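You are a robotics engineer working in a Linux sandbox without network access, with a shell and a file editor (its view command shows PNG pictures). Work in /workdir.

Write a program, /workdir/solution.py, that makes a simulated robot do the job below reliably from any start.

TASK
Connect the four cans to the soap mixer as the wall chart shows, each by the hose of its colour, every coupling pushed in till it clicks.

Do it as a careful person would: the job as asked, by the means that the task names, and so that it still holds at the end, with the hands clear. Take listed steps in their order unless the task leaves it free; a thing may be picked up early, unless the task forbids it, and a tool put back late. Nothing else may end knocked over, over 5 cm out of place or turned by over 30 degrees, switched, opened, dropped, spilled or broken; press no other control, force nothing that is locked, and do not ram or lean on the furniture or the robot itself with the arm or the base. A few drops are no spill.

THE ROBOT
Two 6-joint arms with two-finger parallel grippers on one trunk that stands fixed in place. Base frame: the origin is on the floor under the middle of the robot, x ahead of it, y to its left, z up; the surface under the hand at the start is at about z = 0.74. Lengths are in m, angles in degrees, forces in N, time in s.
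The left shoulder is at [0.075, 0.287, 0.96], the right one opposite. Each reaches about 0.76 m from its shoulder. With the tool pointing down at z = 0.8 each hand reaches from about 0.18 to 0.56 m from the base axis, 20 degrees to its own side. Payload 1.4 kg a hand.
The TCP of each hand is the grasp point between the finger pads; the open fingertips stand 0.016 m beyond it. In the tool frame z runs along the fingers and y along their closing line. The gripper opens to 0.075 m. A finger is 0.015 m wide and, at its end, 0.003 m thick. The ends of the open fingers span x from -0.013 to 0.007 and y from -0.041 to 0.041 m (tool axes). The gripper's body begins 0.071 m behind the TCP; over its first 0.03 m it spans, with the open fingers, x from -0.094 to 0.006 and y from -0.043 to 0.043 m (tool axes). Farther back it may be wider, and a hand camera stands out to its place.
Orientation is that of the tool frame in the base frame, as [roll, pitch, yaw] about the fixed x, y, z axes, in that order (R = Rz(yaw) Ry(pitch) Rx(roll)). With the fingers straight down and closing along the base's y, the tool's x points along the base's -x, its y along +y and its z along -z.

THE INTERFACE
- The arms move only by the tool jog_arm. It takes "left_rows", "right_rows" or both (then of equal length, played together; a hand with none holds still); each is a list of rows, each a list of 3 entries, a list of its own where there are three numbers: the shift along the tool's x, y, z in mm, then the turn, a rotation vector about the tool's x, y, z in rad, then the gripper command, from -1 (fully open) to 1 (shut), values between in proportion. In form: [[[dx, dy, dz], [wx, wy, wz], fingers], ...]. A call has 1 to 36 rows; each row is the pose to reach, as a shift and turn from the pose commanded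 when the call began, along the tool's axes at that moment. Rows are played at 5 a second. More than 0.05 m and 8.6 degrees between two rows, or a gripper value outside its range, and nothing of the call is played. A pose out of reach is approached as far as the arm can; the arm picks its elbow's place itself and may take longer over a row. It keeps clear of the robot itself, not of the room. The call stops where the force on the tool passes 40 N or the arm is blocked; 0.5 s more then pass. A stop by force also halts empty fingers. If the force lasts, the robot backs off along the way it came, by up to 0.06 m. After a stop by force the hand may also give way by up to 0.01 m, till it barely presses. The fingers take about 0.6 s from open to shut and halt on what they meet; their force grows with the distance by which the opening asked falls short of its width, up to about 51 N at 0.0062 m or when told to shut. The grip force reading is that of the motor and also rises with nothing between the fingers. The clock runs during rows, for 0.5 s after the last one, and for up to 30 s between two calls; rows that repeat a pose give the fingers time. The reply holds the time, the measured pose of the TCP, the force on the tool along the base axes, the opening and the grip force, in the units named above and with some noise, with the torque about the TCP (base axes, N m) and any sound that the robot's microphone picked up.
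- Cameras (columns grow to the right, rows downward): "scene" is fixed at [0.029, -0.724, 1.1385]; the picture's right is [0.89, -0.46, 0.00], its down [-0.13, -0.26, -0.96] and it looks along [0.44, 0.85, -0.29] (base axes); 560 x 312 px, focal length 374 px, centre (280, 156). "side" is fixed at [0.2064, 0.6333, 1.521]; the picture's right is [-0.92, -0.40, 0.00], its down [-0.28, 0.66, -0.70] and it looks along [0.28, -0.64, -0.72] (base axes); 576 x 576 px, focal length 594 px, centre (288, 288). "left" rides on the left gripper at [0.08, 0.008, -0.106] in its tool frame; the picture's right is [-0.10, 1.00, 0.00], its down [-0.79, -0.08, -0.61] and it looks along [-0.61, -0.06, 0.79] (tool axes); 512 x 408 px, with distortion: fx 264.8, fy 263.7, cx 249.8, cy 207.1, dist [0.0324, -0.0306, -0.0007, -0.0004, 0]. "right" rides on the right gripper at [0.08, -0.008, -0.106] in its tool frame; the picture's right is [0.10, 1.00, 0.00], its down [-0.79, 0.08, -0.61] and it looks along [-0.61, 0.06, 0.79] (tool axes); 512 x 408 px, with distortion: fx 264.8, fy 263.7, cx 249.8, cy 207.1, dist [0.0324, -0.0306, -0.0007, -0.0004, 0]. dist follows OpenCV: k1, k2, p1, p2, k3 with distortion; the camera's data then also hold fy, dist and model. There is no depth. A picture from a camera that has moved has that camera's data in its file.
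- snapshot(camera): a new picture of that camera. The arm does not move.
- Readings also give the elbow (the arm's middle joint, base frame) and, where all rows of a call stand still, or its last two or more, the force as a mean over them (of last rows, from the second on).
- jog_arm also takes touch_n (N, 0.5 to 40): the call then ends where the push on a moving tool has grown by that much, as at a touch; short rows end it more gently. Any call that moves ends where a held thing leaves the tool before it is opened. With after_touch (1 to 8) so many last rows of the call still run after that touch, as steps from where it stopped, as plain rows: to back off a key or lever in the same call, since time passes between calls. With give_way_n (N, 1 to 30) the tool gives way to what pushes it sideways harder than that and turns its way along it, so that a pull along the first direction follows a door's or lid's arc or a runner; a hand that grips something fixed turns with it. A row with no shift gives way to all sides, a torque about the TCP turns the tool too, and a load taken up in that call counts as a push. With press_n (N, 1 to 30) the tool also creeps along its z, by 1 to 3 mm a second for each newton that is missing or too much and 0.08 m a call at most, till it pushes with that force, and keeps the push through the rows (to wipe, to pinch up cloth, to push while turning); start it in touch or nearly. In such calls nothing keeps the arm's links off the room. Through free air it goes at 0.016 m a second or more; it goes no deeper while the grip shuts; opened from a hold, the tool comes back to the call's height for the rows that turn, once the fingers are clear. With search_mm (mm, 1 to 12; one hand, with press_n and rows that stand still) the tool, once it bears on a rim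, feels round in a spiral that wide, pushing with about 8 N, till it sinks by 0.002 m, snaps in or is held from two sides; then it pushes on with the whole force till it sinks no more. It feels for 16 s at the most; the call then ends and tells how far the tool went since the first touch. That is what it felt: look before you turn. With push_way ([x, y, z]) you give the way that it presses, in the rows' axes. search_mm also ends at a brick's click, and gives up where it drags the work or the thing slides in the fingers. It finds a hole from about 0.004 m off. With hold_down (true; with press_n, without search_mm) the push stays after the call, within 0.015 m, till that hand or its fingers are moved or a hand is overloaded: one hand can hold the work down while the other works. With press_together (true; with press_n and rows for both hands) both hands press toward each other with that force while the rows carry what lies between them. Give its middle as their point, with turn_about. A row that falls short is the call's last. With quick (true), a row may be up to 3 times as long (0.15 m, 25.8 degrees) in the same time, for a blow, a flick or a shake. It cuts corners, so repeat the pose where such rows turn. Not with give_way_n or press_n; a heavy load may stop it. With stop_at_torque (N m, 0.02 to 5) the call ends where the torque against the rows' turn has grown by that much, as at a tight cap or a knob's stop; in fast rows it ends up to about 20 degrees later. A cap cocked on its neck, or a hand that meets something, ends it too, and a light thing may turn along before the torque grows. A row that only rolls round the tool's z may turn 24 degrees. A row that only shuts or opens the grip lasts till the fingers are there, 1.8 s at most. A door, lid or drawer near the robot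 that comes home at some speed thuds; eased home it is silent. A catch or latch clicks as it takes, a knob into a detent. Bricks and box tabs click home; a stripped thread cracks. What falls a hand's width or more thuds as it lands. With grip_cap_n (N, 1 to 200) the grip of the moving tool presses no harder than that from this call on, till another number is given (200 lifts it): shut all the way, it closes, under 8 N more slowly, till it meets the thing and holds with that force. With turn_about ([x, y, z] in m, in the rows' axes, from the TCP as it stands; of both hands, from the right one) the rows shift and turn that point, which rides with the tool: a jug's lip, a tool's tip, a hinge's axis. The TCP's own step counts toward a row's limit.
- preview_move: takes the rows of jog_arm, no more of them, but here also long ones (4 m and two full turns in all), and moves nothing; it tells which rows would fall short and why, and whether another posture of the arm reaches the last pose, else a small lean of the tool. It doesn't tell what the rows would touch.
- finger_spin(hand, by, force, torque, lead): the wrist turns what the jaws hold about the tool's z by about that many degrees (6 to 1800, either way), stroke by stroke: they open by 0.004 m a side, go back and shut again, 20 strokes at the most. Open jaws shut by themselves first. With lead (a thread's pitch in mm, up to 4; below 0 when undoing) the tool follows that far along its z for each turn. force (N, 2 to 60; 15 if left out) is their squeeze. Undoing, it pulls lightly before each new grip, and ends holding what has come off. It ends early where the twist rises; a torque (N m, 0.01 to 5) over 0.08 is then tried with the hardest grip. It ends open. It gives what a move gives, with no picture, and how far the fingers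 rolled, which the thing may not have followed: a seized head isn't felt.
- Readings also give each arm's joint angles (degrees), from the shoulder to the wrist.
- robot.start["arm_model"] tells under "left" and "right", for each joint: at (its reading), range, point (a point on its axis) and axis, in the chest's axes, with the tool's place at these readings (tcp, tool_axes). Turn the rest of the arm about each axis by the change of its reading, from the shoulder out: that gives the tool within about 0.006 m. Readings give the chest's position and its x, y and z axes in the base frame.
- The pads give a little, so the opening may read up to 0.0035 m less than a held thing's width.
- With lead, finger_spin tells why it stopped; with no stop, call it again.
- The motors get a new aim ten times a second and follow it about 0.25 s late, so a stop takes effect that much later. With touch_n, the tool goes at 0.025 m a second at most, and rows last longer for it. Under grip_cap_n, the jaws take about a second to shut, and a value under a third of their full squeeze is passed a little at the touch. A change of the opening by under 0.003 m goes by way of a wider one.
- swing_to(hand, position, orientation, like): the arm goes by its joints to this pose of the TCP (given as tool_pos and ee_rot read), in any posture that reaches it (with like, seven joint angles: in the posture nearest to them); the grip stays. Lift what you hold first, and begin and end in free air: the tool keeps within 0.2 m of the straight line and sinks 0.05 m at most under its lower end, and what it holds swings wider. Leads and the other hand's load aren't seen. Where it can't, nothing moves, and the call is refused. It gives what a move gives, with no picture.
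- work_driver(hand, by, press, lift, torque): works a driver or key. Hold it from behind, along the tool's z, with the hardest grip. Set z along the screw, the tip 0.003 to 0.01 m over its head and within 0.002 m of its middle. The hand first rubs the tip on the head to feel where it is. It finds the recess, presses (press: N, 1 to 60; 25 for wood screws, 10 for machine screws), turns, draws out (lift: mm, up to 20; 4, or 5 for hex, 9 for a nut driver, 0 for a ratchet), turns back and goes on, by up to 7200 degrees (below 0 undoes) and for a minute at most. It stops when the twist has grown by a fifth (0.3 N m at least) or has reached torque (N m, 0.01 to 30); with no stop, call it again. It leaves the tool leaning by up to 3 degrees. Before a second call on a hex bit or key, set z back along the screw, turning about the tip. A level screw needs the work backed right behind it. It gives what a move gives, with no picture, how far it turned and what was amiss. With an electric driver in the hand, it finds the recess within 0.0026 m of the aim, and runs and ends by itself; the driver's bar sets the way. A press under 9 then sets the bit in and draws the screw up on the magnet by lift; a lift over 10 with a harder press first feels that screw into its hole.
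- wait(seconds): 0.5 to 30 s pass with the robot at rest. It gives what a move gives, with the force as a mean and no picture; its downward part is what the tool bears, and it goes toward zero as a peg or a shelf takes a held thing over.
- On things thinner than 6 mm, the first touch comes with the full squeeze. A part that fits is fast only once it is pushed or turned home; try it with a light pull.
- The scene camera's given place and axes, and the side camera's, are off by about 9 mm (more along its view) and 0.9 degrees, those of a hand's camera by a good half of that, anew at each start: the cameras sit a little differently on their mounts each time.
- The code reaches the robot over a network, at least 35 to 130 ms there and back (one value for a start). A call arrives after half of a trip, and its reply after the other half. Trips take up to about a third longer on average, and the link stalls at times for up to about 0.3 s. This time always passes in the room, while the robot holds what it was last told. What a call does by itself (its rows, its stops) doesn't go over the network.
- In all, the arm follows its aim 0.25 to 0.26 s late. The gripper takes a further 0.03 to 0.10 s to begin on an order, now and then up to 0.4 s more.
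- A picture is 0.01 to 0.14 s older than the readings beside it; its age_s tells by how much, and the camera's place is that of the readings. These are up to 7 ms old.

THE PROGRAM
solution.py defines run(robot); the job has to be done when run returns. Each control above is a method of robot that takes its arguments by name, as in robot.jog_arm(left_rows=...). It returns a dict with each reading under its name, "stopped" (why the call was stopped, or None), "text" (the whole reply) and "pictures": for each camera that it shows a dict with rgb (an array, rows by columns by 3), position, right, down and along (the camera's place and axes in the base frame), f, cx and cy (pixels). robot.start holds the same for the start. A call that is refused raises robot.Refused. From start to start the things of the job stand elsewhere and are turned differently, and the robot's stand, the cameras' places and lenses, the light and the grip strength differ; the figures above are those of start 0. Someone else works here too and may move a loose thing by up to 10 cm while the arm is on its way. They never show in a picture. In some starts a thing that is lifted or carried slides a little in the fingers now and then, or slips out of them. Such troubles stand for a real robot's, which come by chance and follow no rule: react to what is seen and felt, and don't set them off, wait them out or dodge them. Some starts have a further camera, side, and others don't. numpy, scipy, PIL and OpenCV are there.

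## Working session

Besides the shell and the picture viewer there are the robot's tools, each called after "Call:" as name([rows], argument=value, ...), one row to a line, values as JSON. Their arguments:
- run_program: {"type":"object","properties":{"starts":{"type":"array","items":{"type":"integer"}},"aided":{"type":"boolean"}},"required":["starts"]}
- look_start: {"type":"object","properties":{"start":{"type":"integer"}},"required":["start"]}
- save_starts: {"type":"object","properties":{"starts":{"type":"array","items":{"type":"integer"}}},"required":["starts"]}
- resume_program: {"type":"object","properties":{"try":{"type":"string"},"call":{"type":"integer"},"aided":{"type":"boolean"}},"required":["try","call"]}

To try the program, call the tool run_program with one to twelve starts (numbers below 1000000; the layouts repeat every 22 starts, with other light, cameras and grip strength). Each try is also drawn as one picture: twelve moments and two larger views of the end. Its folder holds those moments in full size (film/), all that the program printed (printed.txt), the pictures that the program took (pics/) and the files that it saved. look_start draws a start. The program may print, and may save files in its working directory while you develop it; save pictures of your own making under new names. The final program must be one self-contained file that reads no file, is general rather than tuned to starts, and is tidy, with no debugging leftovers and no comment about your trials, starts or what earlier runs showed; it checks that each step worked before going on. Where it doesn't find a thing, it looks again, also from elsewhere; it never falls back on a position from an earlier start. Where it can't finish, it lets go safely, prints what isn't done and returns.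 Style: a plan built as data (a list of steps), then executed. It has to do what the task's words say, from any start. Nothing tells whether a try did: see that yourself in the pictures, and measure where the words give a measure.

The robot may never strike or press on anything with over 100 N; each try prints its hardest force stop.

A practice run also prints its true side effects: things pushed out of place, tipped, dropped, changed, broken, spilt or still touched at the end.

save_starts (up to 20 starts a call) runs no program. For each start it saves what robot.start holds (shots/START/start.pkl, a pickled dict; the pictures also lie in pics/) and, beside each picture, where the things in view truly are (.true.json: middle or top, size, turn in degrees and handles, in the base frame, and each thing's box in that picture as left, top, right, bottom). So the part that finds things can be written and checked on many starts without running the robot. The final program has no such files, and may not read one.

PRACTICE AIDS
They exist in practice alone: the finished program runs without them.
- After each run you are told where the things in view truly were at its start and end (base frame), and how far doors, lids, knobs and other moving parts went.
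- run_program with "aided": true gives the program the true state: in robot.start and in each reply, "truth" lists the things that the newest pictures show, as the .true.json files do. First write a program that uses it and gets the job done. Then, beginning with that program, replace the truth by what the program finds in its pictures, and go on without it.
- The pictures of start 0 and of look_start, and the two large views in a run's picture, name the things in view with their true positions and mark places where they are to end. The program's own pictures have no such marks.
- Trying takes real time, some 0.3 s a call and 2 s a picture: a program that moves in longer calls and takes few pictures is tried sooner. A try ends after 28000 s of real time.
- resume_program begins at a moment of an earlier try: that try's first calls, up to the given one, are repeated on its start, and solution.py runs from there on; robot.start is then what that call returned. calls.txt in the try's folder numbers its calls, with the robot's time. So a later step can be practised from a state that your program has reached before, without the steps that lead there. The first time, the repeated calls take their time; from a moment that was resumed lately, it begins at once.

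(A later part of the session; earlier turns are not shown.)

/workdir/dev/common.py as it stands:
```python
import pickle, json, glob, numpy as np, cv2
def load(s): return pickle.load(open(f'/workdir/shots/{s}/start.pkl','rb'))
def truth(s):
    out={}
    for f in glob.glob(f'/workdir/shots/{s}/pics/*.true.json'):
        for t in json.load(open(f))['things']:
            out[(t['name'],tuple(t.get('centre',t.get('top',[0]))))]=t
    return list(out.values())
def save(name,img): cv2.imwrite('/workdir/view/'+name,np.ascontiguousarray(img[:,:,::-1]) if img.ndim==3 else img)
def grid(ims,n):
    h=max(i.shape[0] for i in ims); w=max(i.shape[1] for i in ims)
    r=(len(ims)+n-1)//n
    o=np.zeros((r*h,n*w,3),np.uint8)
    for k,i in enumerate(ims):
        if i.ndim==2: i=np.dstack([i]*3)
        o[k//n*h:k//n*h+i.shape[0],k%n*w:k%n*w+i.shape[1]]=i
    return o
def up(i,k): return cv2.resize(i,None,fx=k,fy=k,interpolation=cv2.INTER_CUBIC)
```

```bash
cd /workdir/dev; python3 -c "
from common import *
for s in range(24):
    d=load(s); T=truth(s); P=d['pictures']
    print('==',s,'side' in P, d['chest position'], d['chest axes'][0], d['left_tool_pos'],d['right_tool_pos'], P['scene']['position'], P['scene']['rgb'].shape, P['scene']['f'], P['left']['f'])
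    for t in sorted(T,key=lambda t:(('can' in t['name'] or 'mixer' in t['name']),t['centre'][1] if ('can' in t['name'] or 'mixer' in t['name']) else 0,t['name'])):
        if 'hose' in t['name']: continue
        print(' ',t['name'][:6],*t['centre'],t.get('yaw'),end=';')
    print()
print([s for s in range(40) if 'side' not in load(s)['pictures']])
save('a.png',grid([load(s)['pictures']['scene']['rgb'] for s in range(12)],3))
"
```

```text
== 0 True [-0.0001, 0.0001, 0.9599] [1.0, 0.0, 0.0] [0.2552, 0.0975, 1.03] [0.2498, -0.1125, 1.0301] [ 0.029  -0.724   1.1385] (312, 560, 3) 374.1 264.8
  blue c 0.489 0.315 0.749 1.0;  blue c 0.501 -0.198 0.749 -179.0;  green  0.419 0.346 0.749 -3.0;  green  0.395 -0.167 0.749 177.0;  red co 0.31 0.297 0.749 2.0;  red co 0.333 -0.216 0.749 -177.0;  yellow 0.35 0.236 0.749 2.0;  yellow 0.369 -0.277 0.749 -178.0;  scent  0.587 -0.32 0.83 -90.0;  colour 0.587 -0.19 0.83 -90.0;  soap m 0.588 -0.005 0.826 -90.0;  water  0.587 0.18 0.83 -90.0;
== 1 True [-0.0, -0.0002, 0.9601] [1.0, 0.0, 0.0] [0.3301, 0.2838, 1.0301] [0.3997, -0.2996, 0.8846] [-0.0484 -0.3707  1.5926] (312, 560, 3) 361.3 264.8
  blue c 0.438 0.382 0.749 -5.0;  blue c 0.406 -0.128 0.749 177.0;  green  0.388 0.472 0.749 -1.0;  green  0.445 -0.033 0.749 -175.0;  mould  0.405 -0.365 0.768 180.0;  mould  0.405 -0.415 0.768 0.0;  red co 0.225 0.44 0.749 0.0;  red co 0.224 -0.073 0.749 180.0;  yellow 0.297 0.369 0.749 1.0;  yellow 0.301 -0.144 0.749 -179.0;  yoke 0.395 -0.315 0.755 -90.0;  scent  0.537 -0.17 0.83 -90.0;
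== 2 True [0.0, 0.0, 0.9599] [1.0, 0.0, 0.0] [0.295, 0.1553, 1.0299] [0.3971, -0.3012, 0.8849] [0.377  0.7366 1.4498] (312, 560, 3) 322.9 264.8
  blue c 0.478 0.348 0.749 -4.0;  blue c 0.441 -0.163 0.749 176.0;  green  0.382 0.216 0.749 4.0;  green  0.42 -0.295 0.749 -176.0;  mould  0.455 -0.465 0.768 180.0;  mould  0.455 -0.515 0.768 0.0;  red co 0.325 0.349 0.749 -5.0;  red co 0.282 -0.162 0.749 175.0;  yellow 0.382 0.377 0.749 -5.0;  yellow 0.335 -0.134 0.749 175.0;  yoke 0.445 -0.415 0.755 -90.0;  scent  0.587 -0.27 0.83 -90.0;
== 3 True [0.0001, -0.0001, 0.9601] [1.0, 0.0, 0.0] [0.256, 0.0941, 1.0304] [0.2573, -0.0941, 1.0296] [0.0618 0.7945 1.1253] (312, 560, 3) 349.6 264.8
  blue c 0.441 0.171 0.749 8.0;  blue c 0.434 -0.343 0.749 -174.0;  green  0.386 0.277 0.749 -6.0;  green  0.381 -0.232 0.749 180.0;  red co 0.301 0.335 0.749 -6.0;  red co 0.249 -0.176 0.749 174.0;  yellow 0.294 0.221 0.749 1.0;  yellow 0.304 -0.291 0.749 -179.0;  colour 0.537 -0.19 0.83 -90.0;  soap m 0.538 -0.005 0.826 -90.0;  water  0.537 0.18 0.83 -90.0;  soap b 0.537 0.31 0.83 -90.0;
== 4 True [0.0, 0.0002, 0.9601] [1.0, 0.0, 0.0] [0.3013, 0.2537, 1.0304] [0.3991, -0.3011, 0.8844] [ 0.291  -0.4335  1.6497] (312, 560, 3) 427.9 264.8
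  blue c 0.473 0.319 0.749 2.0;  blue c 0.501 -0.193 0.749 -176.0;  green  0.481 0.436 0.749 -8.0;  green  0.413 -0.073 0.749 172.0;  mould  0.455 -0.415 0.768 180.0;  mould  0.455 -0.465 0.768 0.0;  red co 0.307 0.386 0.749 1.0;  red co 0.318 -0.127 0.749 -179.0;  yellow 0.431 0.441 0.749 -8.0;  yellow 0.357 -0.067 0.749 172.0;  yoke 0.445 -0.365 0.755 -90.0;  scent  0.587 -0.22 0.83 -90.0;
== 5 True [0.0002, 0.0, 0.96] [1.0, 0.0, 0.0] [0.2873, 0.1694, 1.0303] [0.4001, -0.3014, 0.8846] [-0.0714  1.287   1.8967] (312, 560, 3) 428.6 264.8
  blue c 0.404 0.267 0.749 1.0;  blue c 0.416 -0.246 0.749 -179.0;  green  0.384 0.395 0.749 -2.0;  green  0.362 -0.118 0.749 178.0;  mould  0.405 -0.465 0.768 180.0;  red co 0.258 0.234 0.749 0.0;  red co 0.259 -0.279 0.749 -180.0;  yellow 0.301 0.31 0.749 1.0;  yellow 0.312 -0.203 0.749 -179.0;  yoke 0.395 -0.415 0.755 -90.0;  scent  0.537 -0.27 0.83 -90.0;  colour 0.537 -0.14 0.83 -90.0;
== 6 True [0.0001, -0.0, 0.9599] [1.0, 0.0, 0.0] [0.299, 0.1448, 1.0291] [0.294, -0.157, 1.0303] [ 0.2349 -0.8226  1.1657] (312, 560, 3) 352.2 264.8
  blue c 0.451 0.265 0.749 -4.0;  blue c 0.414 -0.246 0.749 176.0;  green  0.327 0.187 0.749 7.0;  green  0.387 -0.323 0.749 -173.0;  red co 0.312 0.274 0.749 -7.0;  red co 0.229 -0.232 0.749 174.0;  yellow 0.246 0.319 0.749 5.0;  yellow 0.316 -0.186 0.749 -172.0;  scent  0.537 -0.32 0.83 -90.0;  colour 0.537 -0.19 0.83 -90.0;  soap m 0.538 -0.005 0.826 -90.0;  water  0.537 0.18 0.83 -90.0;
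== 7 True [0.0001, 0.0001, 0.96] [1.0, 0.0, 0.0] [0.2852, 0.1765, 1.0299] [0.2576, -0.0936, 1.0296] [0.1954 1.054  1.6449] (312, 560, 3) 428.6 264.8
  blue c 0.497 0.216 0.749 -10.0;  blue c 0.411 -0.29 0.749 170.0;  green  0.387 0.423 0.749 -7.0;  green  0.405 -0.077 0.749 166.0;  red co 0.294 0.263 0.749 0.0;  red co 0.297 -0.251 0.749 -180.0;  yellow 0.433 0.389 0.749 -5.0;  yellow 0.341 -0.116 0.749 170.0;  colour 0.587 -0.14 0.83 -90.0;  soap m 0.588 0.045 0.826 -90.0;  water  0.587 0.23 0.83 -90.0;  soap b 0.587 0.36 0.83 -90.0;
== 8 True [-0.0001, 0.0001, 0.9599] [1.0, -0.0002, 0.0] [0.3092, 0.299, 1.0305] [0.3155, -0.357, 1.0301] [0.6997 0.4978 1.5074] (312, 560, 3) 361.8 264.8
  blue c 0.695 -0.043 0.749 -44.0;  blue c 0.342 -0.414 0.749 136.0;  green  0.585 -0.087 0.749 -45.0;  green  0.221 -0.449 0.749 135.0;  red co 0.561 0.058 0.749 -46.0;  red co 0.194 -0.3 0.749 134.0;  yellow 0.573 0.001 0.749 -47.0;  yellow 0.201 -0.352 0.749 133.0;  yoke 0.127 -0.573 0.755 -135.0;  scent  0.33 -0.571 0.83 -135.0;  colour 0.422 -0.479 0.83 -135.0;  soap m 0.553 -0.348 0.826 -135.0;
== 9 True [0.0001, -0.0001, 0.9598] [1.0, 0.0, 0.0] [0.2552, 0.0973, 1.0304] [0.2476, -0.1153, 1.0305] [0.2035 0.8007 1.1417] (312, 560, 3) 353.9 264.8
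  blue c 0.391 0.306 0.749 4.0;  blue c 0.422 -0.206 0.749 -176.0;  green  0.356 0.172 0.749 -1.0;  green  0.35 -0.341 0.749 179.0;  red co 0.225 0.215 0.749 2.0;  red co 0.242 -0.298 0.749 -178.0;  yellow 0.442 0.164 0.749 -1.0;  yellow 0.437 -0.349 0.749 179.0;  scent  0.537 -0.32 0.83 -90.0;  colour 0.537 -0.19 0.83 -90.0;  soap m 0.538 -0.005 0.826 -90.0;  water  0.537 0.18 0.83 -90.0;
== 10 True [0.0001, -0.0001, 0.9601] [1.0, 0.0, 0.0] [0.2488, 0.1127, 1.0303] [0.2973, -0.1561, 1.0298] [ 0.3799 -0.2286  1.7709] (312, 560, 3) 350.6 264.8
  blue c 0.477 0.256 0.749 0.0;  blue c 0.476 -0.258 0.749 180.0;  green  0.403 0.223 0.749 3.0;  green  0.431 -0.289 0.749 -177.0;  red co 0.325 0.224 0.749 -5.0;  red co 0.282 -0.287 0.749 175.0;  yellow 0.363 0.343 0.749 1.0;  yellow 0.369 -0.17 0.749 -179.0;  scent  0.587 -0.32 0.83 -90.0;  colour 0.587 -0.19 0.83 -90.0;  soap m 0.588 -0.005 0.826 -90.0;  water  0.587 0.18 0.83 -90.0;
== 11 True [-0.0, -0.0001, 0.9599] [1.0, 0.0, 0.0] [0.3083, 0.299, 1.0284] [0.247, -0.1168, 1.0305] [ 0.0783 -0.8369  1.1621] (312, 560, 3) 381.4 264.8
  blue c 0.432 0.109 0.749 5.0;  blue c 0.48 -0.4 0.749 -175.0;  fillin 0.38 0.527 0.793 -90.0;  fillin 0.38 0.575 0.793 -90.0;  green  0.493 0.175 0.749 19.0;  green  0.397 -0.317 0.749 162.0;  red co 0.312 0.236 0.749 0.0;  red co 0.308 -0.277 0.749 180.0;  strain 0.223 0.545 0.758 -90.0;  yellow 0.432 0.279 0.749 -6.0;  yellow 0.377 -0.231 0.749 174.0;  soap b 0.587 0.26 0.83 -90.0;
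== 12 True [-0.0, 0.0001, 0.9601] [1.0, 0.0, 0.0] [0.2924, 0.266, 1.0301] [0.3996, -0.3008, 0.8844] [-0.1031  0.8586  1.1636] (312, 560, 3) 398.0 264.8
  blue c 0.427 0.493 0.749 0.0;  blue c 0.428 -0.02 0.749 -180.0;  green  0.341 0.477 0.749 4.0;  green  0.375 -0.035 0.749 -176.0;  mould  0.405 -0.365 0.768 180.0;  mould  0.405 -0.415 0.768 0.0;  red co 0.233 0.434 0.749 4.0;  red co 0.273 -0.078 0.749 -175.0;  yellow 0.3 0.444 0.749 1.0;  yellow 0.31 -0.069 0.749 -179.0;  yoke 0.395 -0.315 0.755 -90.0;  scent  0.537 -0.17 0.83 -90.0;
== 13 True [0.0001, 0.0, 0.9599] [1.0, 0.0004, 0.0] [0.3148, 0.1377, 1.0267] [0.2514, -0.1063, 1.0305] [ 0.0159 -0.7427  1.1334] (312, 560, 3) 361.4 264.8
  blue c 0.427 0.332 0.749 -3.0;  blue c 0.423 -0.182 0.749 179.0;  green  0.452 0.242 0.749 -10.0;  green  0.344 -0.26 0.749 171.0;  red co 0.337 0.324 0.749 -7.0;  red co 0.248 -0.181 0.749 180.0;  yellow 0.269 0.215 0.749 -3.0;  yellow 0.296 -0.289 0.749 176.0;  colour 0.538 -0.19 0.83 -90.0;  soap m 0.538 -0.005 0.826 -90.0;  water  0.537 0.18 0.83 -90.0;  soap b 0.537 0.31 0.83 -90.0;
== 14 True [0.0001, -0.0, 0.96] [1.0, 0.0, 0.0] [0.3075, 0.301, 1.0262] [0.2662, -0.0848, 1.0285] [ 0.0131 -0.9637  1.6149] (312, 560, 3) 428.6 264.8
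  blue c 0.416 0.245 0.749 2.0;  blue c 0.432 -0.268 0.749 -177.0;  fillin 0.33 0.577 0.793 -90.0;  green  0.341 0.22 0.749 0.0;  green  0.338 -0.293 0.749 180.0;  red co 0.238 0.171 0.749 2.0;  red co 0.255 -0.342 0.749 -178.0;  yellow 0.336 0.33 0.749 12.0;  yellow 0.453 -0.169 0.749 -159.0;  colour 0.537 -0.19 0.83 -90.0;  water  0.537 0.18 0.83 -90.0;  soap b 0.537 0.31 0.83 -90.0;
== 15 True [-0.0001, 0.0, 0.96] [1.0, 0.0004, 0.0] [0.3081, 0.2994, 1.0309] [0.2909, -0.1675, 1.0299] [ 0.0404 -0.8368  1.1458] (312, 560, 3) 363.4 264.8
  blue c 0.453 0.257 0.749 4.0;  blue c 0.416 -0.247 0.749 172.0;  fillin 0.33 0.527 0.793 -90.0;  green  0.381 0.143 0.749 9.0;  green  0.432 -0.365 0.749 -180.0;  red co 0.243 0.206 0.749 4.0;  red co 0.274 -0.307 0.749 -176.0;  yellow 0.355 0.113 0.749 11.0;  yellow 0.386 -0.399 0.749 -178.0;  colour 0.538 -0.24 0.83 -90.0;  soap m 0.538 -0.055 0.826 -90.0;  soap b 0.537 0.26 0.83 -90.0;
== 16 True [0.0001, -0.0, 0.9602] [1.0, 0.0, 0.0] [0.3189, 0.2332, 1.0301] [0.4003, -0.3013, 0.8845] [0.0736 0.8758 1.0839] (312, 560, 3) 383.3 264.8
  blue c 0.5 0.425 0.749 -8.0;  blue c 0.431 -0.083 0.749 172.0;  green  0.441 0.299 0.749 -16.0;  green  0.345 -0.202 0.749 165.0;  mould  0.455 -0.415 0.768 180.0;  mould  0.455 -0.465 0.768 0.0;  red co 0.351 0.379 0.749 -6.0;  red co 0.299 -0.131 0.749 174.0;  yellow 0.431 0.42 0.749 -19.0;  yellow 0.315 -0.053 0.755 135.0;  yoke 0.445 -0.365 0.755 -90.0;  scent  0.587 -0.22 0.83 -90.0;
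== 17 True [0.0, -0.0, 0.96] [1.0, 0.0, 0.0] [0.2998, 0.1457, 1.0291] [0.3998, -0.2999, 0.8843] [0.0699 0.7238 1.4067] (312, 560, 3) 323.6 264.8
  blue c 0.449 0.308 0.749 -3.0;  blue c 0.423 -0.204 0.749 178.0;  green  0.357 0.393 0.749 10.0;  green  0.464 -0.109 0.75 -156.0;  mould  0.405 -0.465 0.768 180.0;  red co 0.252 0.256 0.749 -1.0;  red co 0.241 -0.257 0.749 179.0;  yellow 0.306 0.306 0.749 0.0;  yellow 0.308 -0.208 0.749 -180.0;  yoke 0.395 -0.415 0.755 -90.0;  scent  0.537 -0.27 0.83 -90.0;  colour 0.537 -0.14 0.83 -90.0;
== 18 True [-0.0001, -0.0001, 0.9599] [1.0, 0.0, 0.0] [0.2478, 0.1176, 1.0302] [0.2769, -0.4397, 1.0295] [0.031  0.7608 1.1008] (312, 560, 3) 367.2 264.8
  blue c 0.448 0.323 0.749 1.0;  blue c 0.457 -0.19 0.749 -179.0;  green  0.403 0.329 0.749 0.0;  green  0.405 -0.184 0.749 -180.0;  mould  0.455 -0.465 0.768 180.0;  mould  0.455 -0.515 0.768 0.0;  red co 0.297 0.197 0.749 10.0;  red co 0.392 -0.302 0.749 -174.0;  yellow 0.35 0.321 0.749 0.0;  yellow 0.316 -0.181 0.749 163.0;  yoke 0.445 -0.415 0.755 -90.0;  yoke 0.31 -0.72 0.755 0.0;
== 19 True [-0.0001, 0.0001, 0.96] [1.0, 0.0, 0.0] [0.2724, 0.1926, 1.0302] [0.3992, -0.301, 0.8847] [0.0592 0.8335 1.1516] (312, 560, 3) 358.1 264.8
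  blue c 0.427 0.387 0.749 -12.0;  blue c 0.37 -0.121 0.749 175.0;  green  0.325 0.347 0.749 1.0;  green  0.336 -0.166 0.749 -179.0;  mould  0.405 -0.465 0.768 180.0;  red co 0.23 0.326 0.749 5.0;  red co 0.278 -0.185 0.749 -175.0;  yellow 0.456 0.197 0.749 -15.0;  yellow 0.399 -0.306 0.749 170.0;  yoke 0.395 -0.415 0.755 -90.0;  scent  0.537 -0.27 0.83 -90.0;  colour 0.537 -0.14 0.83 -90.0;
== 20 True [0.0002, 0.0, 0.9601] [1.0, 0.0, 0.0] [0.3278, 0.2204, 1.0292] [0.4001, -0.3009, 0.8845] [0.0418 0.7524 1.2716] (312, 560, 3) 370.3 264.8
  blue c 0.45 0.193 0.749 4.0;  blue c 0.49 -0.319 0.749 -176.0;  green  0.488 0.367 0.749 -1.0;  green  0.474 -0.145 0.75 177.0;  mould  0.455 -0.465 0.768 180.0;  mould  0.455 -0.515 0.768 0.0;  red co 0.312 0.265 0.749 2.0;  red co 0.332 -0.248 0.749 -178.0;  yellow 0.343 0.337 0.749 2.0;  yellow 0.361 -0.176 0.749 -178.0;  yoke 0.445 -0.415 0.755 -90.0;  scent  0.587 -0.27 0.83 -90.0;
== 21 True [-0.0001, -0.0, 0.9601] [1.0, 0.0, 0.0] [0.25, 0.113, 1.0301] [0.2588, -0.0896, 1.0291] [ 0.2039 -0.8243  1.1389] (312, 560, 3) 367.2 264.8
  blue c 0.433 0.187 0.749 2.0;  blue c 0.452 -0.326 0.749 -178.0;  green  0.318 0.346 0.749 4.0;  green  0.354 -0.166 0.749 -176.0;  red co 0.261 0.294 0.749 -3.0;  red co 0.236 -0.219 0.749 177.0;  yellow 0.298 0.246 0.749 1.0;  yellow 0.304 -0.267 0.749 -179.0;  scent  0.537 -0.27 0.83 -90.0;  colour 0.537 -0.14 0.83 -90.0;  soap m 0.538 0.045 0.826 -90.0;  water  0.537 0.23 0.83 -90.0;
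== 22 True [0.0002, 0.0, 0.96] [1.0, 0.0004, 0.0] [0.2534, 0.1033, 1.0302] [0.2951, -0.1594, 1.0305] [0.347  0.5445 1.63  ] (312, 560, 3) 314.5 264.8
  blue c 0.488 0.315 0.749 1.0;  blue c 0.502 -0.198 0.749 -179.0;  green  0.419 0.346 0.749 -3.0;  green  0.395 -0.167 0.749 177.0;  red co 0.31 0.297 0.749 3.0;  red co 0.333 -0.216 0.749 -177.0;  yellow 0.35 0.236 0.749 2.0;  yellow 0.369 -0.276 0.749 -178.0;  scent  0.588 -0.32 0.83 -90.0;  colour 0.588 -0.19 0.83 -90.0;  soap m 0.588 -0.005 0.826 -90.0;  water  0.587 0.18 0.83 -90.0;
== 23 True [-0.0, 0.0001, 0.9599] [1.0, 0.0, 0.0] [0.3158, 0.3141, 1.0304] [0.3996, -0.2997, 0.8847] [-0.0446 -0.4105  1.5636] (312, 560, 3) 365.0 264.8
  blue c 0.438 0.382 0.749 -5.0;  blue c 0.406 -0.128 0.749 177.0;  green  0.388 0.472 0.749 -1.0;  green  0.445 -0.033 0.749 -175.0;  mould  0.405 -0.365 0.768 180.0;  mould  0.405 -0.415 0.768 0.0;  red co 0.225 0.44 0.749 0.0;  red co 0.224 -0.073 0.749 180.0;  yellow 0.297 0.369 0.749 1.0;  yellow 0.301 -0.144 0.749 -179.0;  yoke 0.395 -0.315 0.755 -90.0;  scent  0.537 -0.17 0.83 -90.0;
[]
```

View /workdir/view/a.png

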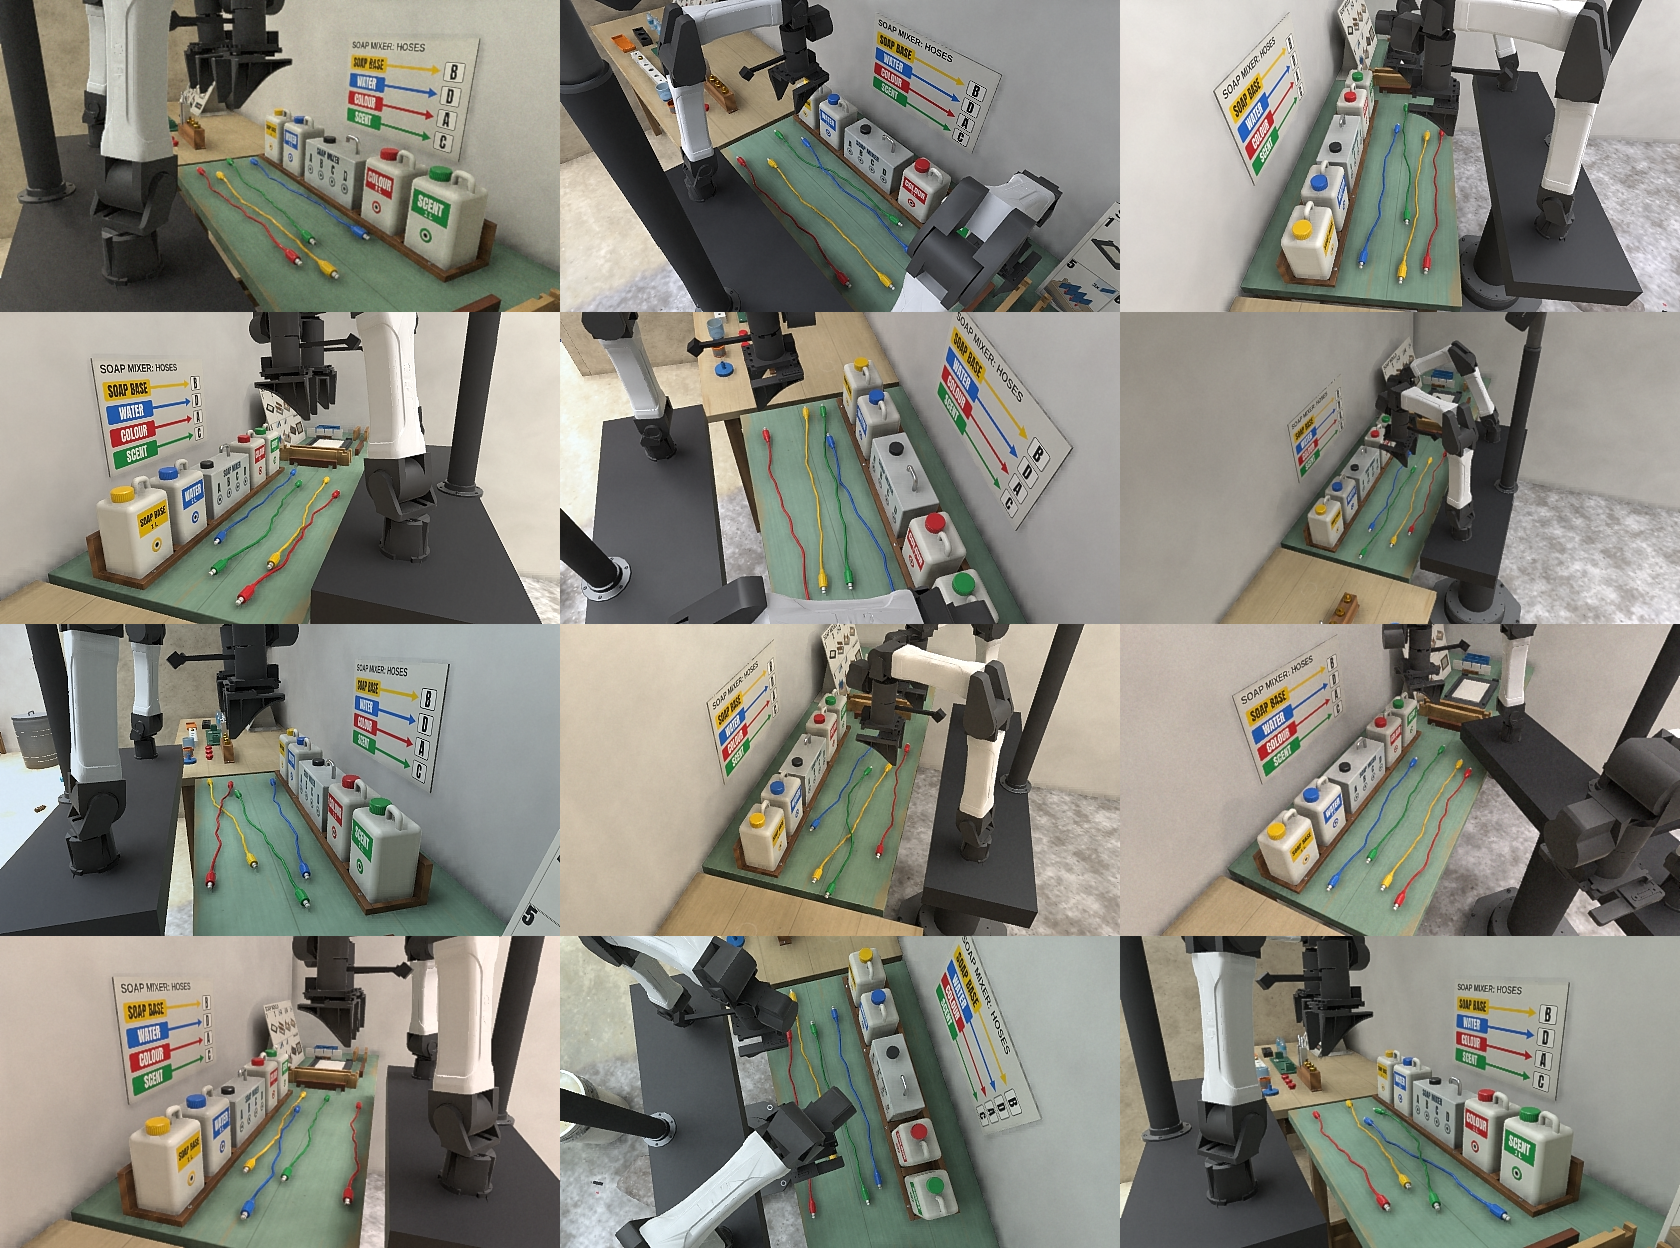

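```bash
cd /workdir/dev; python3 -c "
from common import *
save('a.png',grid([load(s)['pictures']['scene']['rgb'] for s in range(12,24)],3))
save('b.png',grid([load(s)['pictures']['side']['rgb'] for s in [1,8,9,11,16,20]],3))
save('c.png',grid([up(load(s)['pictures'][c]['rgb'],2) for s in [0] for c in ['left','right']],2))
"
```

```text
(no output)
```

View /workdir/view/a.png

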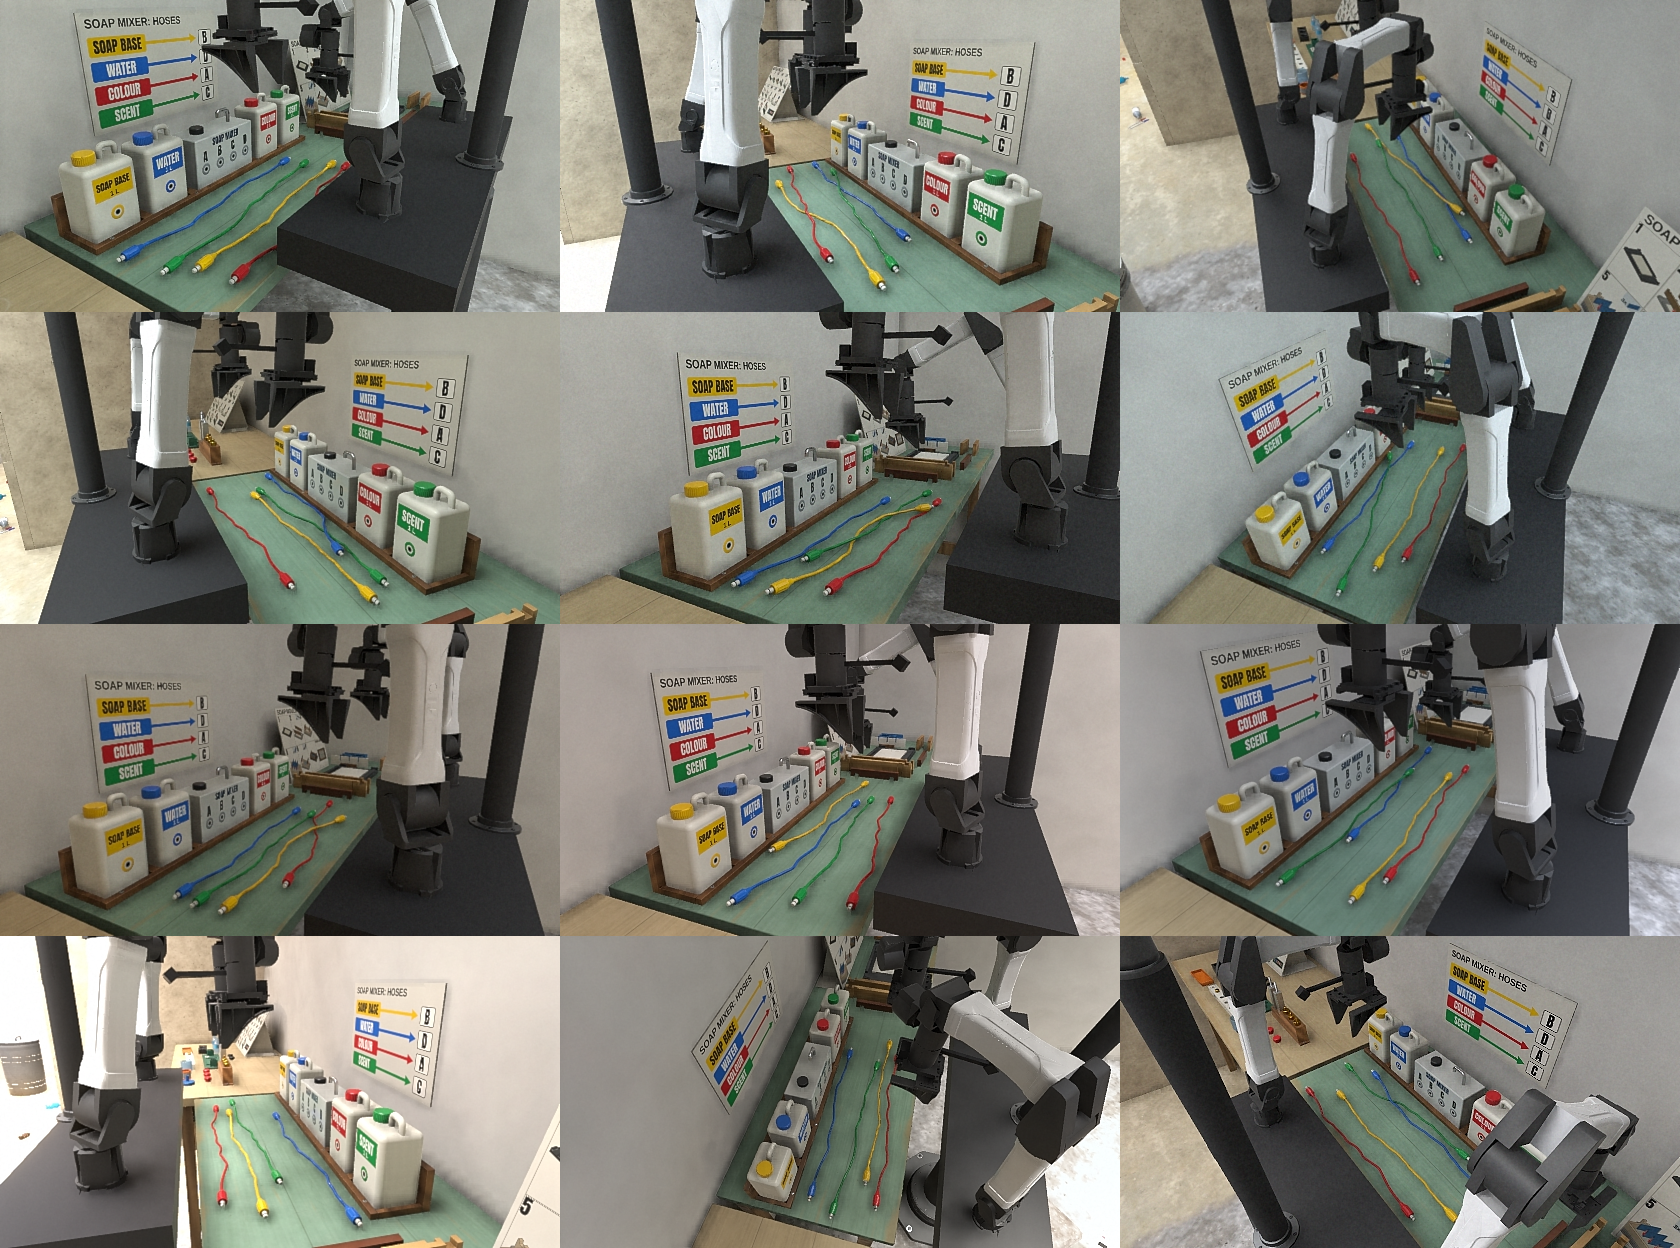

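View /workdir/view/b.png

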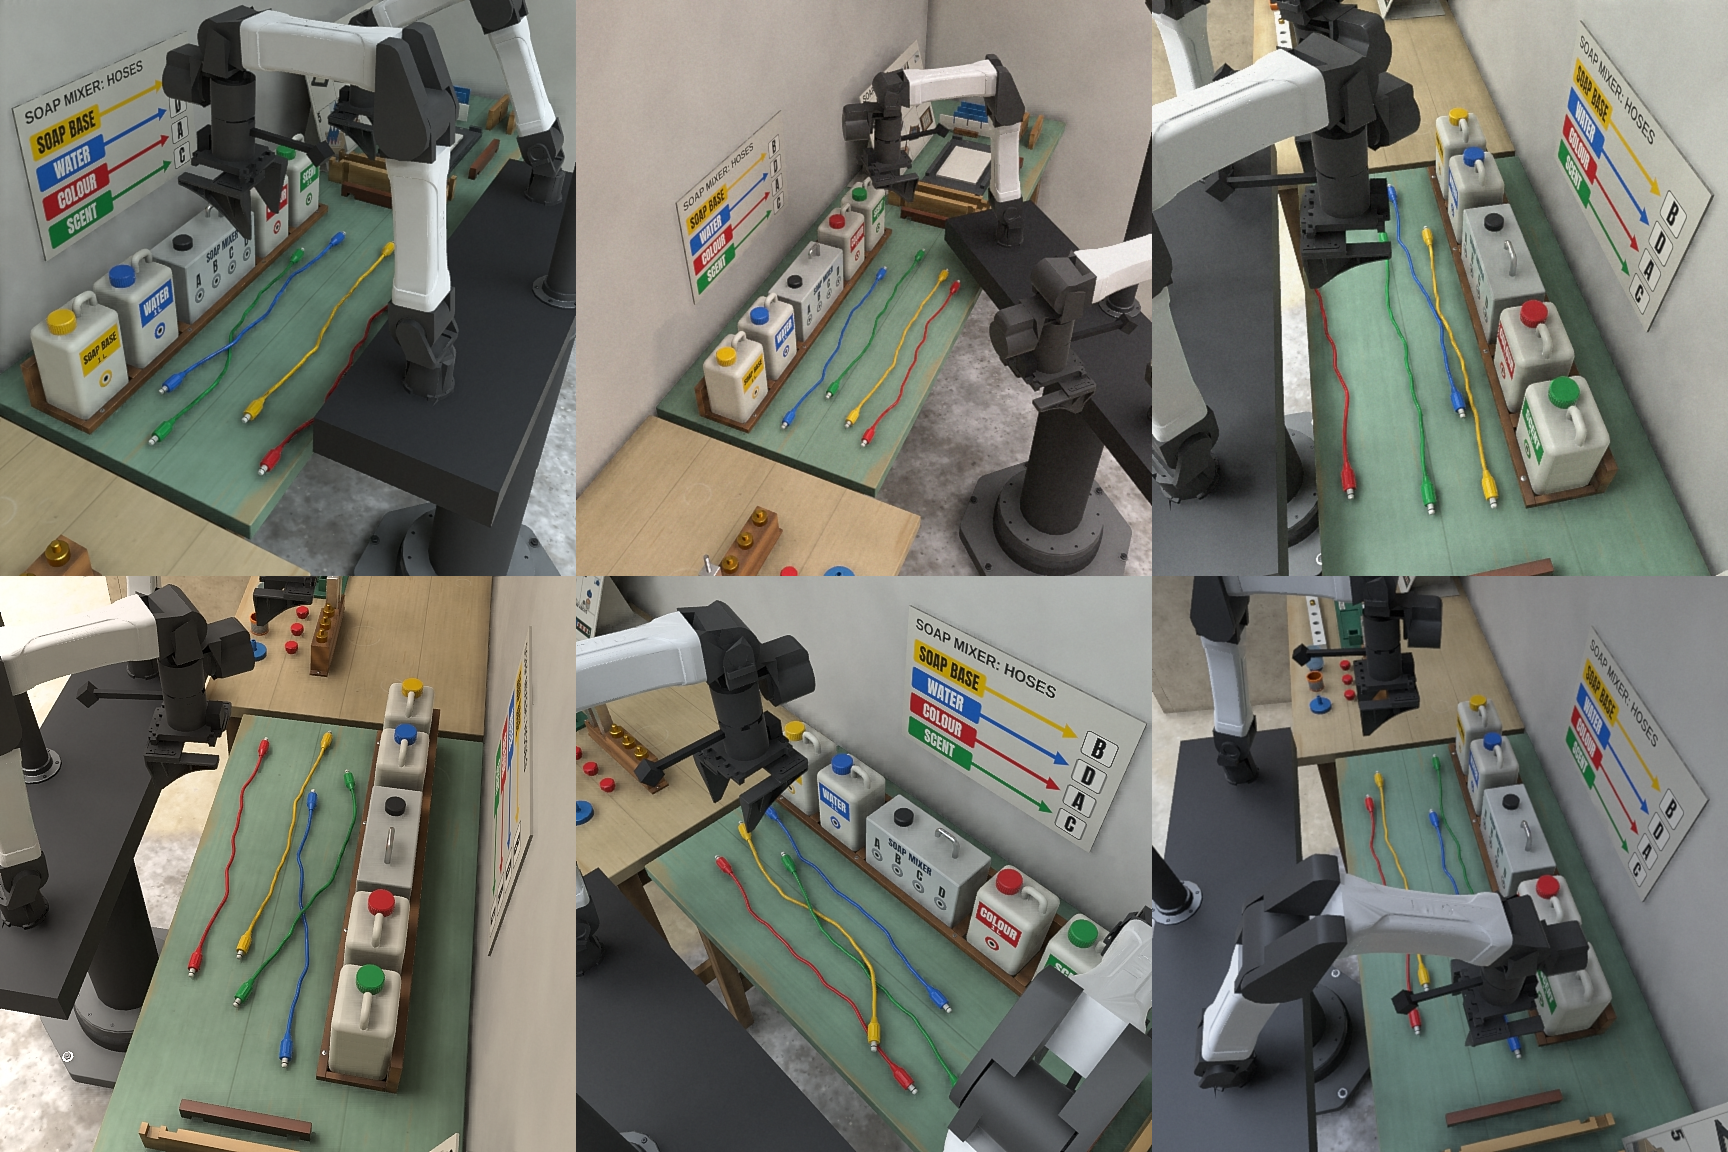

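View /workdir/view/c.png

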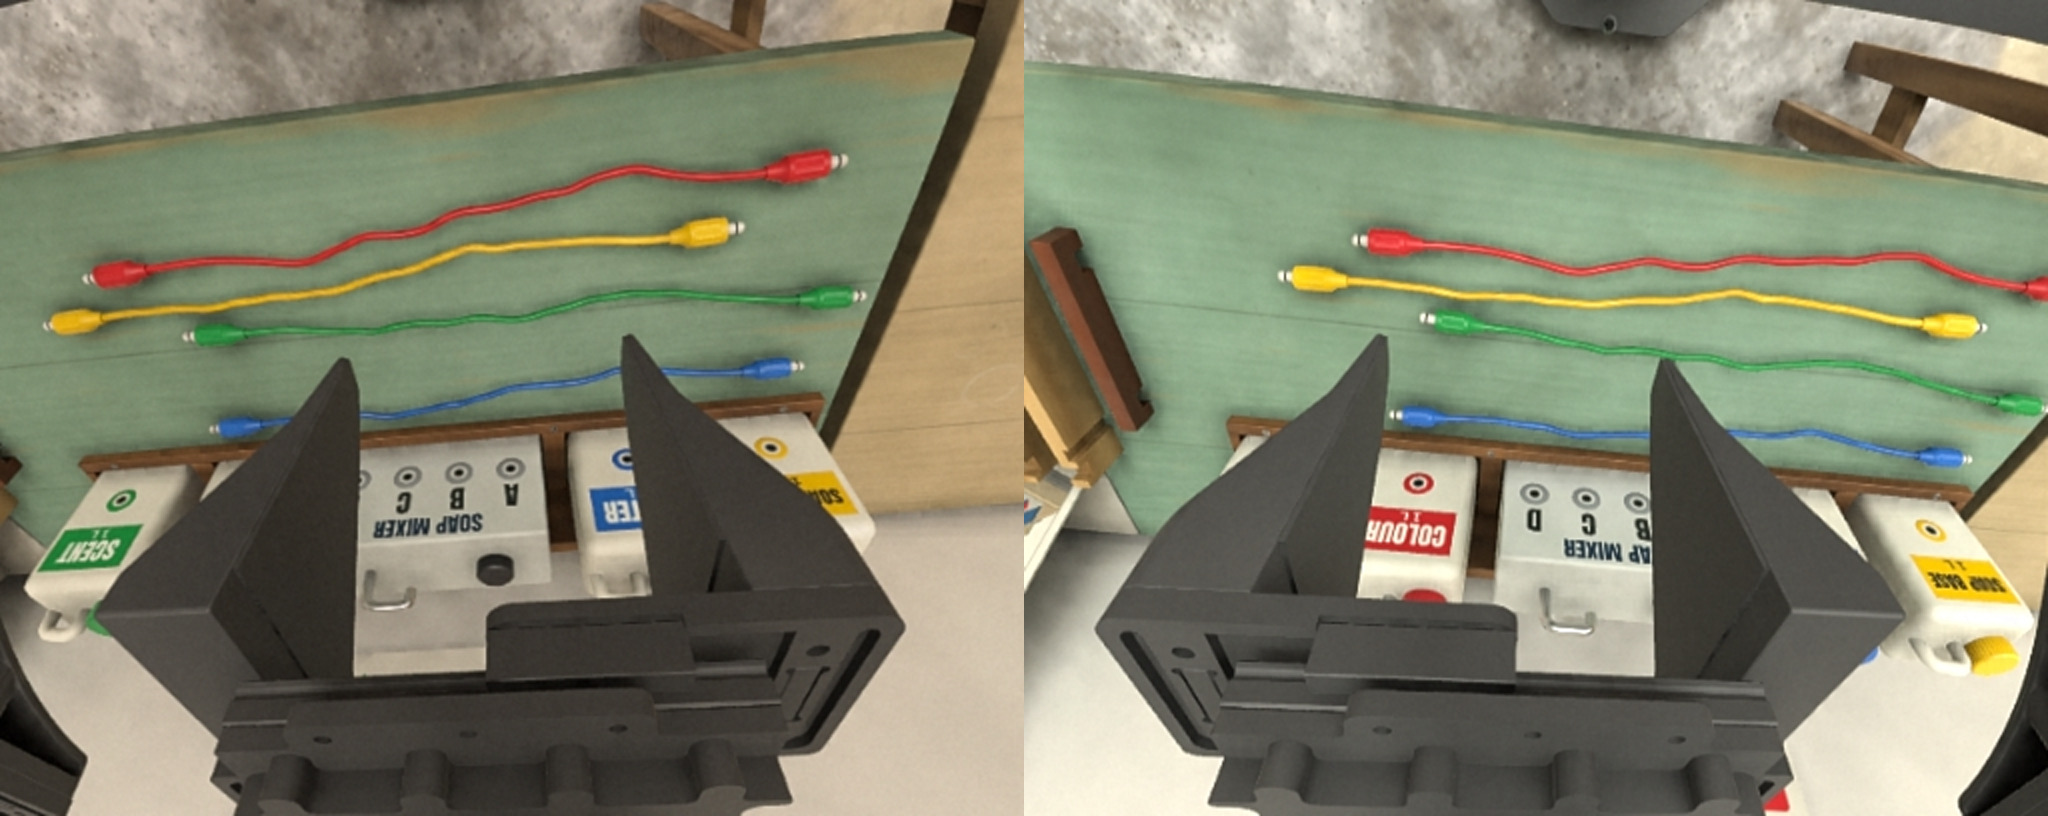

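```bash
cd /workdir/dev; cat > kin.py <<'E'
import numpy as np
from scipy.spatial.transform import Rotation as Rot
UP = np.array([0.0, 0.0, 1.0])

def unit(v):
    v = np.asarray(v, float)
    return v / np.linalg.norm(v)

def rot(v):
    return Rot.from_rotvec(v).as_matrix()

def rotvec(m):
    return Rot.from_matrix(m).as_rotvec()

def wrap(a):
    return (a + np.pi) % (2 * np.pi) - np.pi

def level(heading):
    return np.array([np.cos(heading), np.sin(heading), 0.0])

def tool_axes(heading, tilt, roll=0.0):
    """Fingers down, then leaning by tilt towards heading and rolled about that way."""
    way = level(heading)
    z = np.sin(tilt) * way - np.cos(tilt) * UP
    x = -np.cos(tilt) * way - np.sin(tilt) * UP
    return rot(roll * way) @ np.column_stack([x, np.cross(z, x), z])

def turn_between(a, b, axis):
    return np.arctan2(np.cross(a, b) @ axis, a @ b - (a @ axis) * (b @ axis))

class Kinematics:
    JOINTS = [0, 1, 3, 4, 5, 6]
    def __init__(self, start, side):
        m = start["arm_model"][side]
        origin, axes = np.array(start["chest position"]), np.array(start["chest axes"])
        self.at = np.radians(m["at"])[self.JOINTS]
        self.limits = np.radians(m["range"])[self.JOINTS]
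        self.point = origin + np.array(m["point"])[self.JOINTS] @ axes
        self.axis = np.array([unit(a) for a in np.array(m["axis"])[self.JOINTS] @ axes])
        self.tcp = origin + np.array(m["tcp"]) @ axes
        self.axes = Rot.from_matrix((np.array(m["tool_axes"]) @ axes).T).as_matrix()
        p, a = self.point, self.axis
        self.wrist = p[5] + a[5] * ((p[4] - p[5]) @ a[5])
        self.wrist_in_tool = self.axes.T @ (self.wrist - self.tcp)
        self.out = unit(np.cross(a[1], UP))

    def chain(self, q):
        R, t = np.eye(3), np.zeros(3)
        pts, axs = [], []
        for p, a, d in zip(self.point, self.axis, q - self.at):
            pts.append(R @ p + t); axs.append(R @ a)
            r = rot(a * d)
            R, t = R @ r, R @ (p - r @ p) + t
        return R @ self.tcp + t, R @ self.axes, np.array(pts), np.array(axs)

    def forward(self, q):
        return self.chain(q)[:2]

    def inverse(self, pos, R):
        p, a = self.point, self.axis
        wrist = pos + R @ self.wrist_in_tool
        d1 = turn_between(self.out, wrist - p[0], a[0])
        back = rot(-a[0] * d1)
        wrist, R = p[0] + back @ (wrist - p[0]), back @ R
        rest = R @ self.axes.T
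        z = rest @ a[5]
        pitch = turn_between(a[5], z, a[1])
        pitched = rot(a[1] * pitch)
        d5 = turn_between(a[5], pitched.T @ z, a[4])
        last = rot(-a[4] * d5) @ pitched.T @ rest
        d6 = turn_between(a[4], last @ a[4], a[5])
        goal = wrist - pitched @ (self.wrist - p[3]) - p[1]
        upper, fore = p[2] - p[1], p[3] - p[2]
        l1, l2, l = np.linalg.norm(upper), np.linalg.norm(fore), np.linalg.norm(goal)
        c = (l * l - l1 * l1 - l2 * l2) / (2 * l1 * l2)
        if abs(c) > 1:
            return None
        d3 = np.arccos(c) - turn_between(upper, fore, a[1])
        d2 = turn_between(upper + rot(a[1] * d3) @ fore, goal, a[1])
        q = self.at + [d1, d2, d3, pitch - d2 - d3, d5, d6]
        mid = self.limits.mean(1)
        return mid + wrap(q - mid)

    def margin(self, q):
        return -1.0 if q is None else float(np.minimum(q - self.limits[:, 0], self.limits[:, 1] - q).min())
E
cat > reach.py <<'E'
from common import *; from kin import *
np.set_printoptions(precision=3,suppress=True,linewidth=200)
d=load(0); K={h:Kinematics(d,h) for h in ('left','right')}
k=K['left']; print(k.wrist_in_tool, np.linalg.norm(np.diff(k.point,axis=0),axis=1))
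for s in (1,8,18):
    e=load(s)
    for h in K:
        q=np.radians(e[h+'_joint angles'])[k.JOINTS]; p,R=K[h].forward(q); print(p,e[h+'_tool_pos'],np.degrees(K[h].inverse(p,R)-q))
OFF={'soap base can':.315,'water can':.185,'soap mixer':0,'colour can':-.185,'scent can':-.315}
def station(s):
    for t in truth(s):
        if t['name'] in OFF:
            h=np.radians(t['yaw']+90); n=level(h); l=np.cross(UP,n)
            return np.array(t['centre'])-OFF[t['name']]*l-0.0425*n,h
if __name__=='__main__':
  seen=set()
  for s in range(22):
    o,h=station(s); key=(round(o[0],2),round(o[1],2))
    if key in seen: continue
    seen.add(key); n=level(h); l=np.cross(UP,n); o[2]=0.79
    print(s,o)
    for tilt in ((40,) if s!=8 else (30,40,50,60,70,80)):
      for hand in K:
        print('  ',tilt,hand[0],[int(np.degrees(min(K[hand].margin(K[hand].inverse(o+y*l-b*n,tool_axes(h,np.radians(tilt)))) for b in (0.012,0.08)))) for y in (.315,.185,.0675,.0225,-.0225,-.0675,-.185,-.315)])
  for s in range(22):
    out=[]
    for t in sorted(truth(s),key=lambda t:t['name']):
        if 'coupling' in t['name']:
            out.append(t['name'][0]+str([int(np.degrees(K[hand].margin(K[hand].inverse(np.array(t['centre']),tool_axes(np.radians(t['yaw']+90),np.radians(40)))))) for hand in K]))
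    print(s,*out)
E
python3 reach.py
```

```text
[-0.044  0.    -0.166] [0.046 0.264 0.252 0.084 0.053]
[0.33  0.284 1.03 ] [0.3301, 0.2838, 1.0301] [-0.005 -0.     0.    -0.    -0.    -0.005]
[ 0.4   -0.3    0.884] [0.3997, -0.2996, 0.8846] [-0.002  0.     0.    -0.    -0.    -0.002]
[0.309 0.299 1.03 ] [0.3092, 0.299, 1.0305] [-0.005 -0.     0.    -0.    -0.    -0.005]
[ 0.315 -0.357  1.03 ] [0.3155, -0.357, 1.0301] [-0.002 -0.     0.    -0.    -0.    -0.002]
[0.248 0.118 1.03 ] [0.2478, 0.1176, 1.0302] [-0.005 -0.     0.    -0.    -0.    -0.005]
[ 0.277 -0.439  1.029] [0.2769, -0.4397, 1.0295] [-0.002  0.    -0.     0.    -0.    -0.002]
0 [ 0.544 -0.005  0.79 ]
   40 l [43, 49, 66, 63, 60, 48, -57, -57]
   40 r [-57, -57, 53, 61, 63, 64, 48, 43]
1 [0.495 0.145 0.79 ]
   40 l [42, 31, 34, 39, 45, 52, 58, -57]
   40 r [-57, -57, -57, -57, 44, 56, 60, 38]
2 [0.544 0.045 0.79 ]
   40 l [45, 45, 57, 65, 63, 61, -57, -57]
   40 r [-57, -57, -57, 51, 61, 63, 54, 43]
3 [ 0.495 -0.005  0.79 ]
   40 l [31, 37, 55, 60, 58, 57, -57, -57]
   40 r [-57, -57, 57, 59, 61, 53, 36, 31]
4 [0.544 0.095 0.79 ]
   40 l [48, 43, 51, 57, 64, 63, 38, -57]
   40 r [-57, -57, -57, -57, 48, 60, 61, 46]
5 [0.495 0.045 0.79 ]
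   40 l [32, 33, 46, 54, 61, 59, 29, -57]
   40 r [-57, -57, 49, 57, 59, 61, 42, 31]
7 [0.544 0.045 0.79 ]
   40 l [45, 45, 57, 65, 63, 61, -57, -57]
   40 r [-57, -57, -57, 51, 61, 63, 54, 43]
8 [ 0.523 -0.318  0.79 ]
   30 l [-57, -57, -57, -57, -57, -57, -57, -57]
   30 r [-57, -57, 55, 63, 59, 49, 28, 19]
   40 l [-57, -57, -57, -57, -57, -57, -57, -57]
   40 r [-57, -57, 52, 53, 52, 42, 20, 9]
   50 l [-57, -57, -57, -57, -57, -57, -57, -57]
   50 r [-57, 41, 43, 44, 45, 35, 12, 0]
   60 l [-57, -57, -57, -57, -57, -57, -57, -57]
   60 r [-57, 31, 33, 34, 36, 30, 5, -6]
   70 l [-57, -57, -57, -57, -57, -57, -57, -57]
   70 r [-57, 21, 24, 25, 27, 26, -5, -59]
   80 l [-57, 19, 25, -57, -57, -57, -57, -57]
   80 r [-57, 13, 16, 17, 14, 4, -40, -86]
11 [ 0.544 -0.055  0.79 ]
   40 l [44, 55, 63, 59, 45, -57, -57, -57]
   40 r [-57, -57, 61, 64, 63, 56, 45, 45]
15 [ 0.495 -0.055  0.79 ]
   40 l [31, 44, 60, 58, 56, 43, -57, -57]
   40 r [-57, 38, 59, 61, 52, 45, 32, 33]Traceback (most recent call last):
  File "/workdir/dev/reach.py", line 18, in <module>
    o,h=station(s); key=(round(o[0],2),round(o[1],2))
    ^^^
TypeError: cannot unpack non-iterable NoneType object
```

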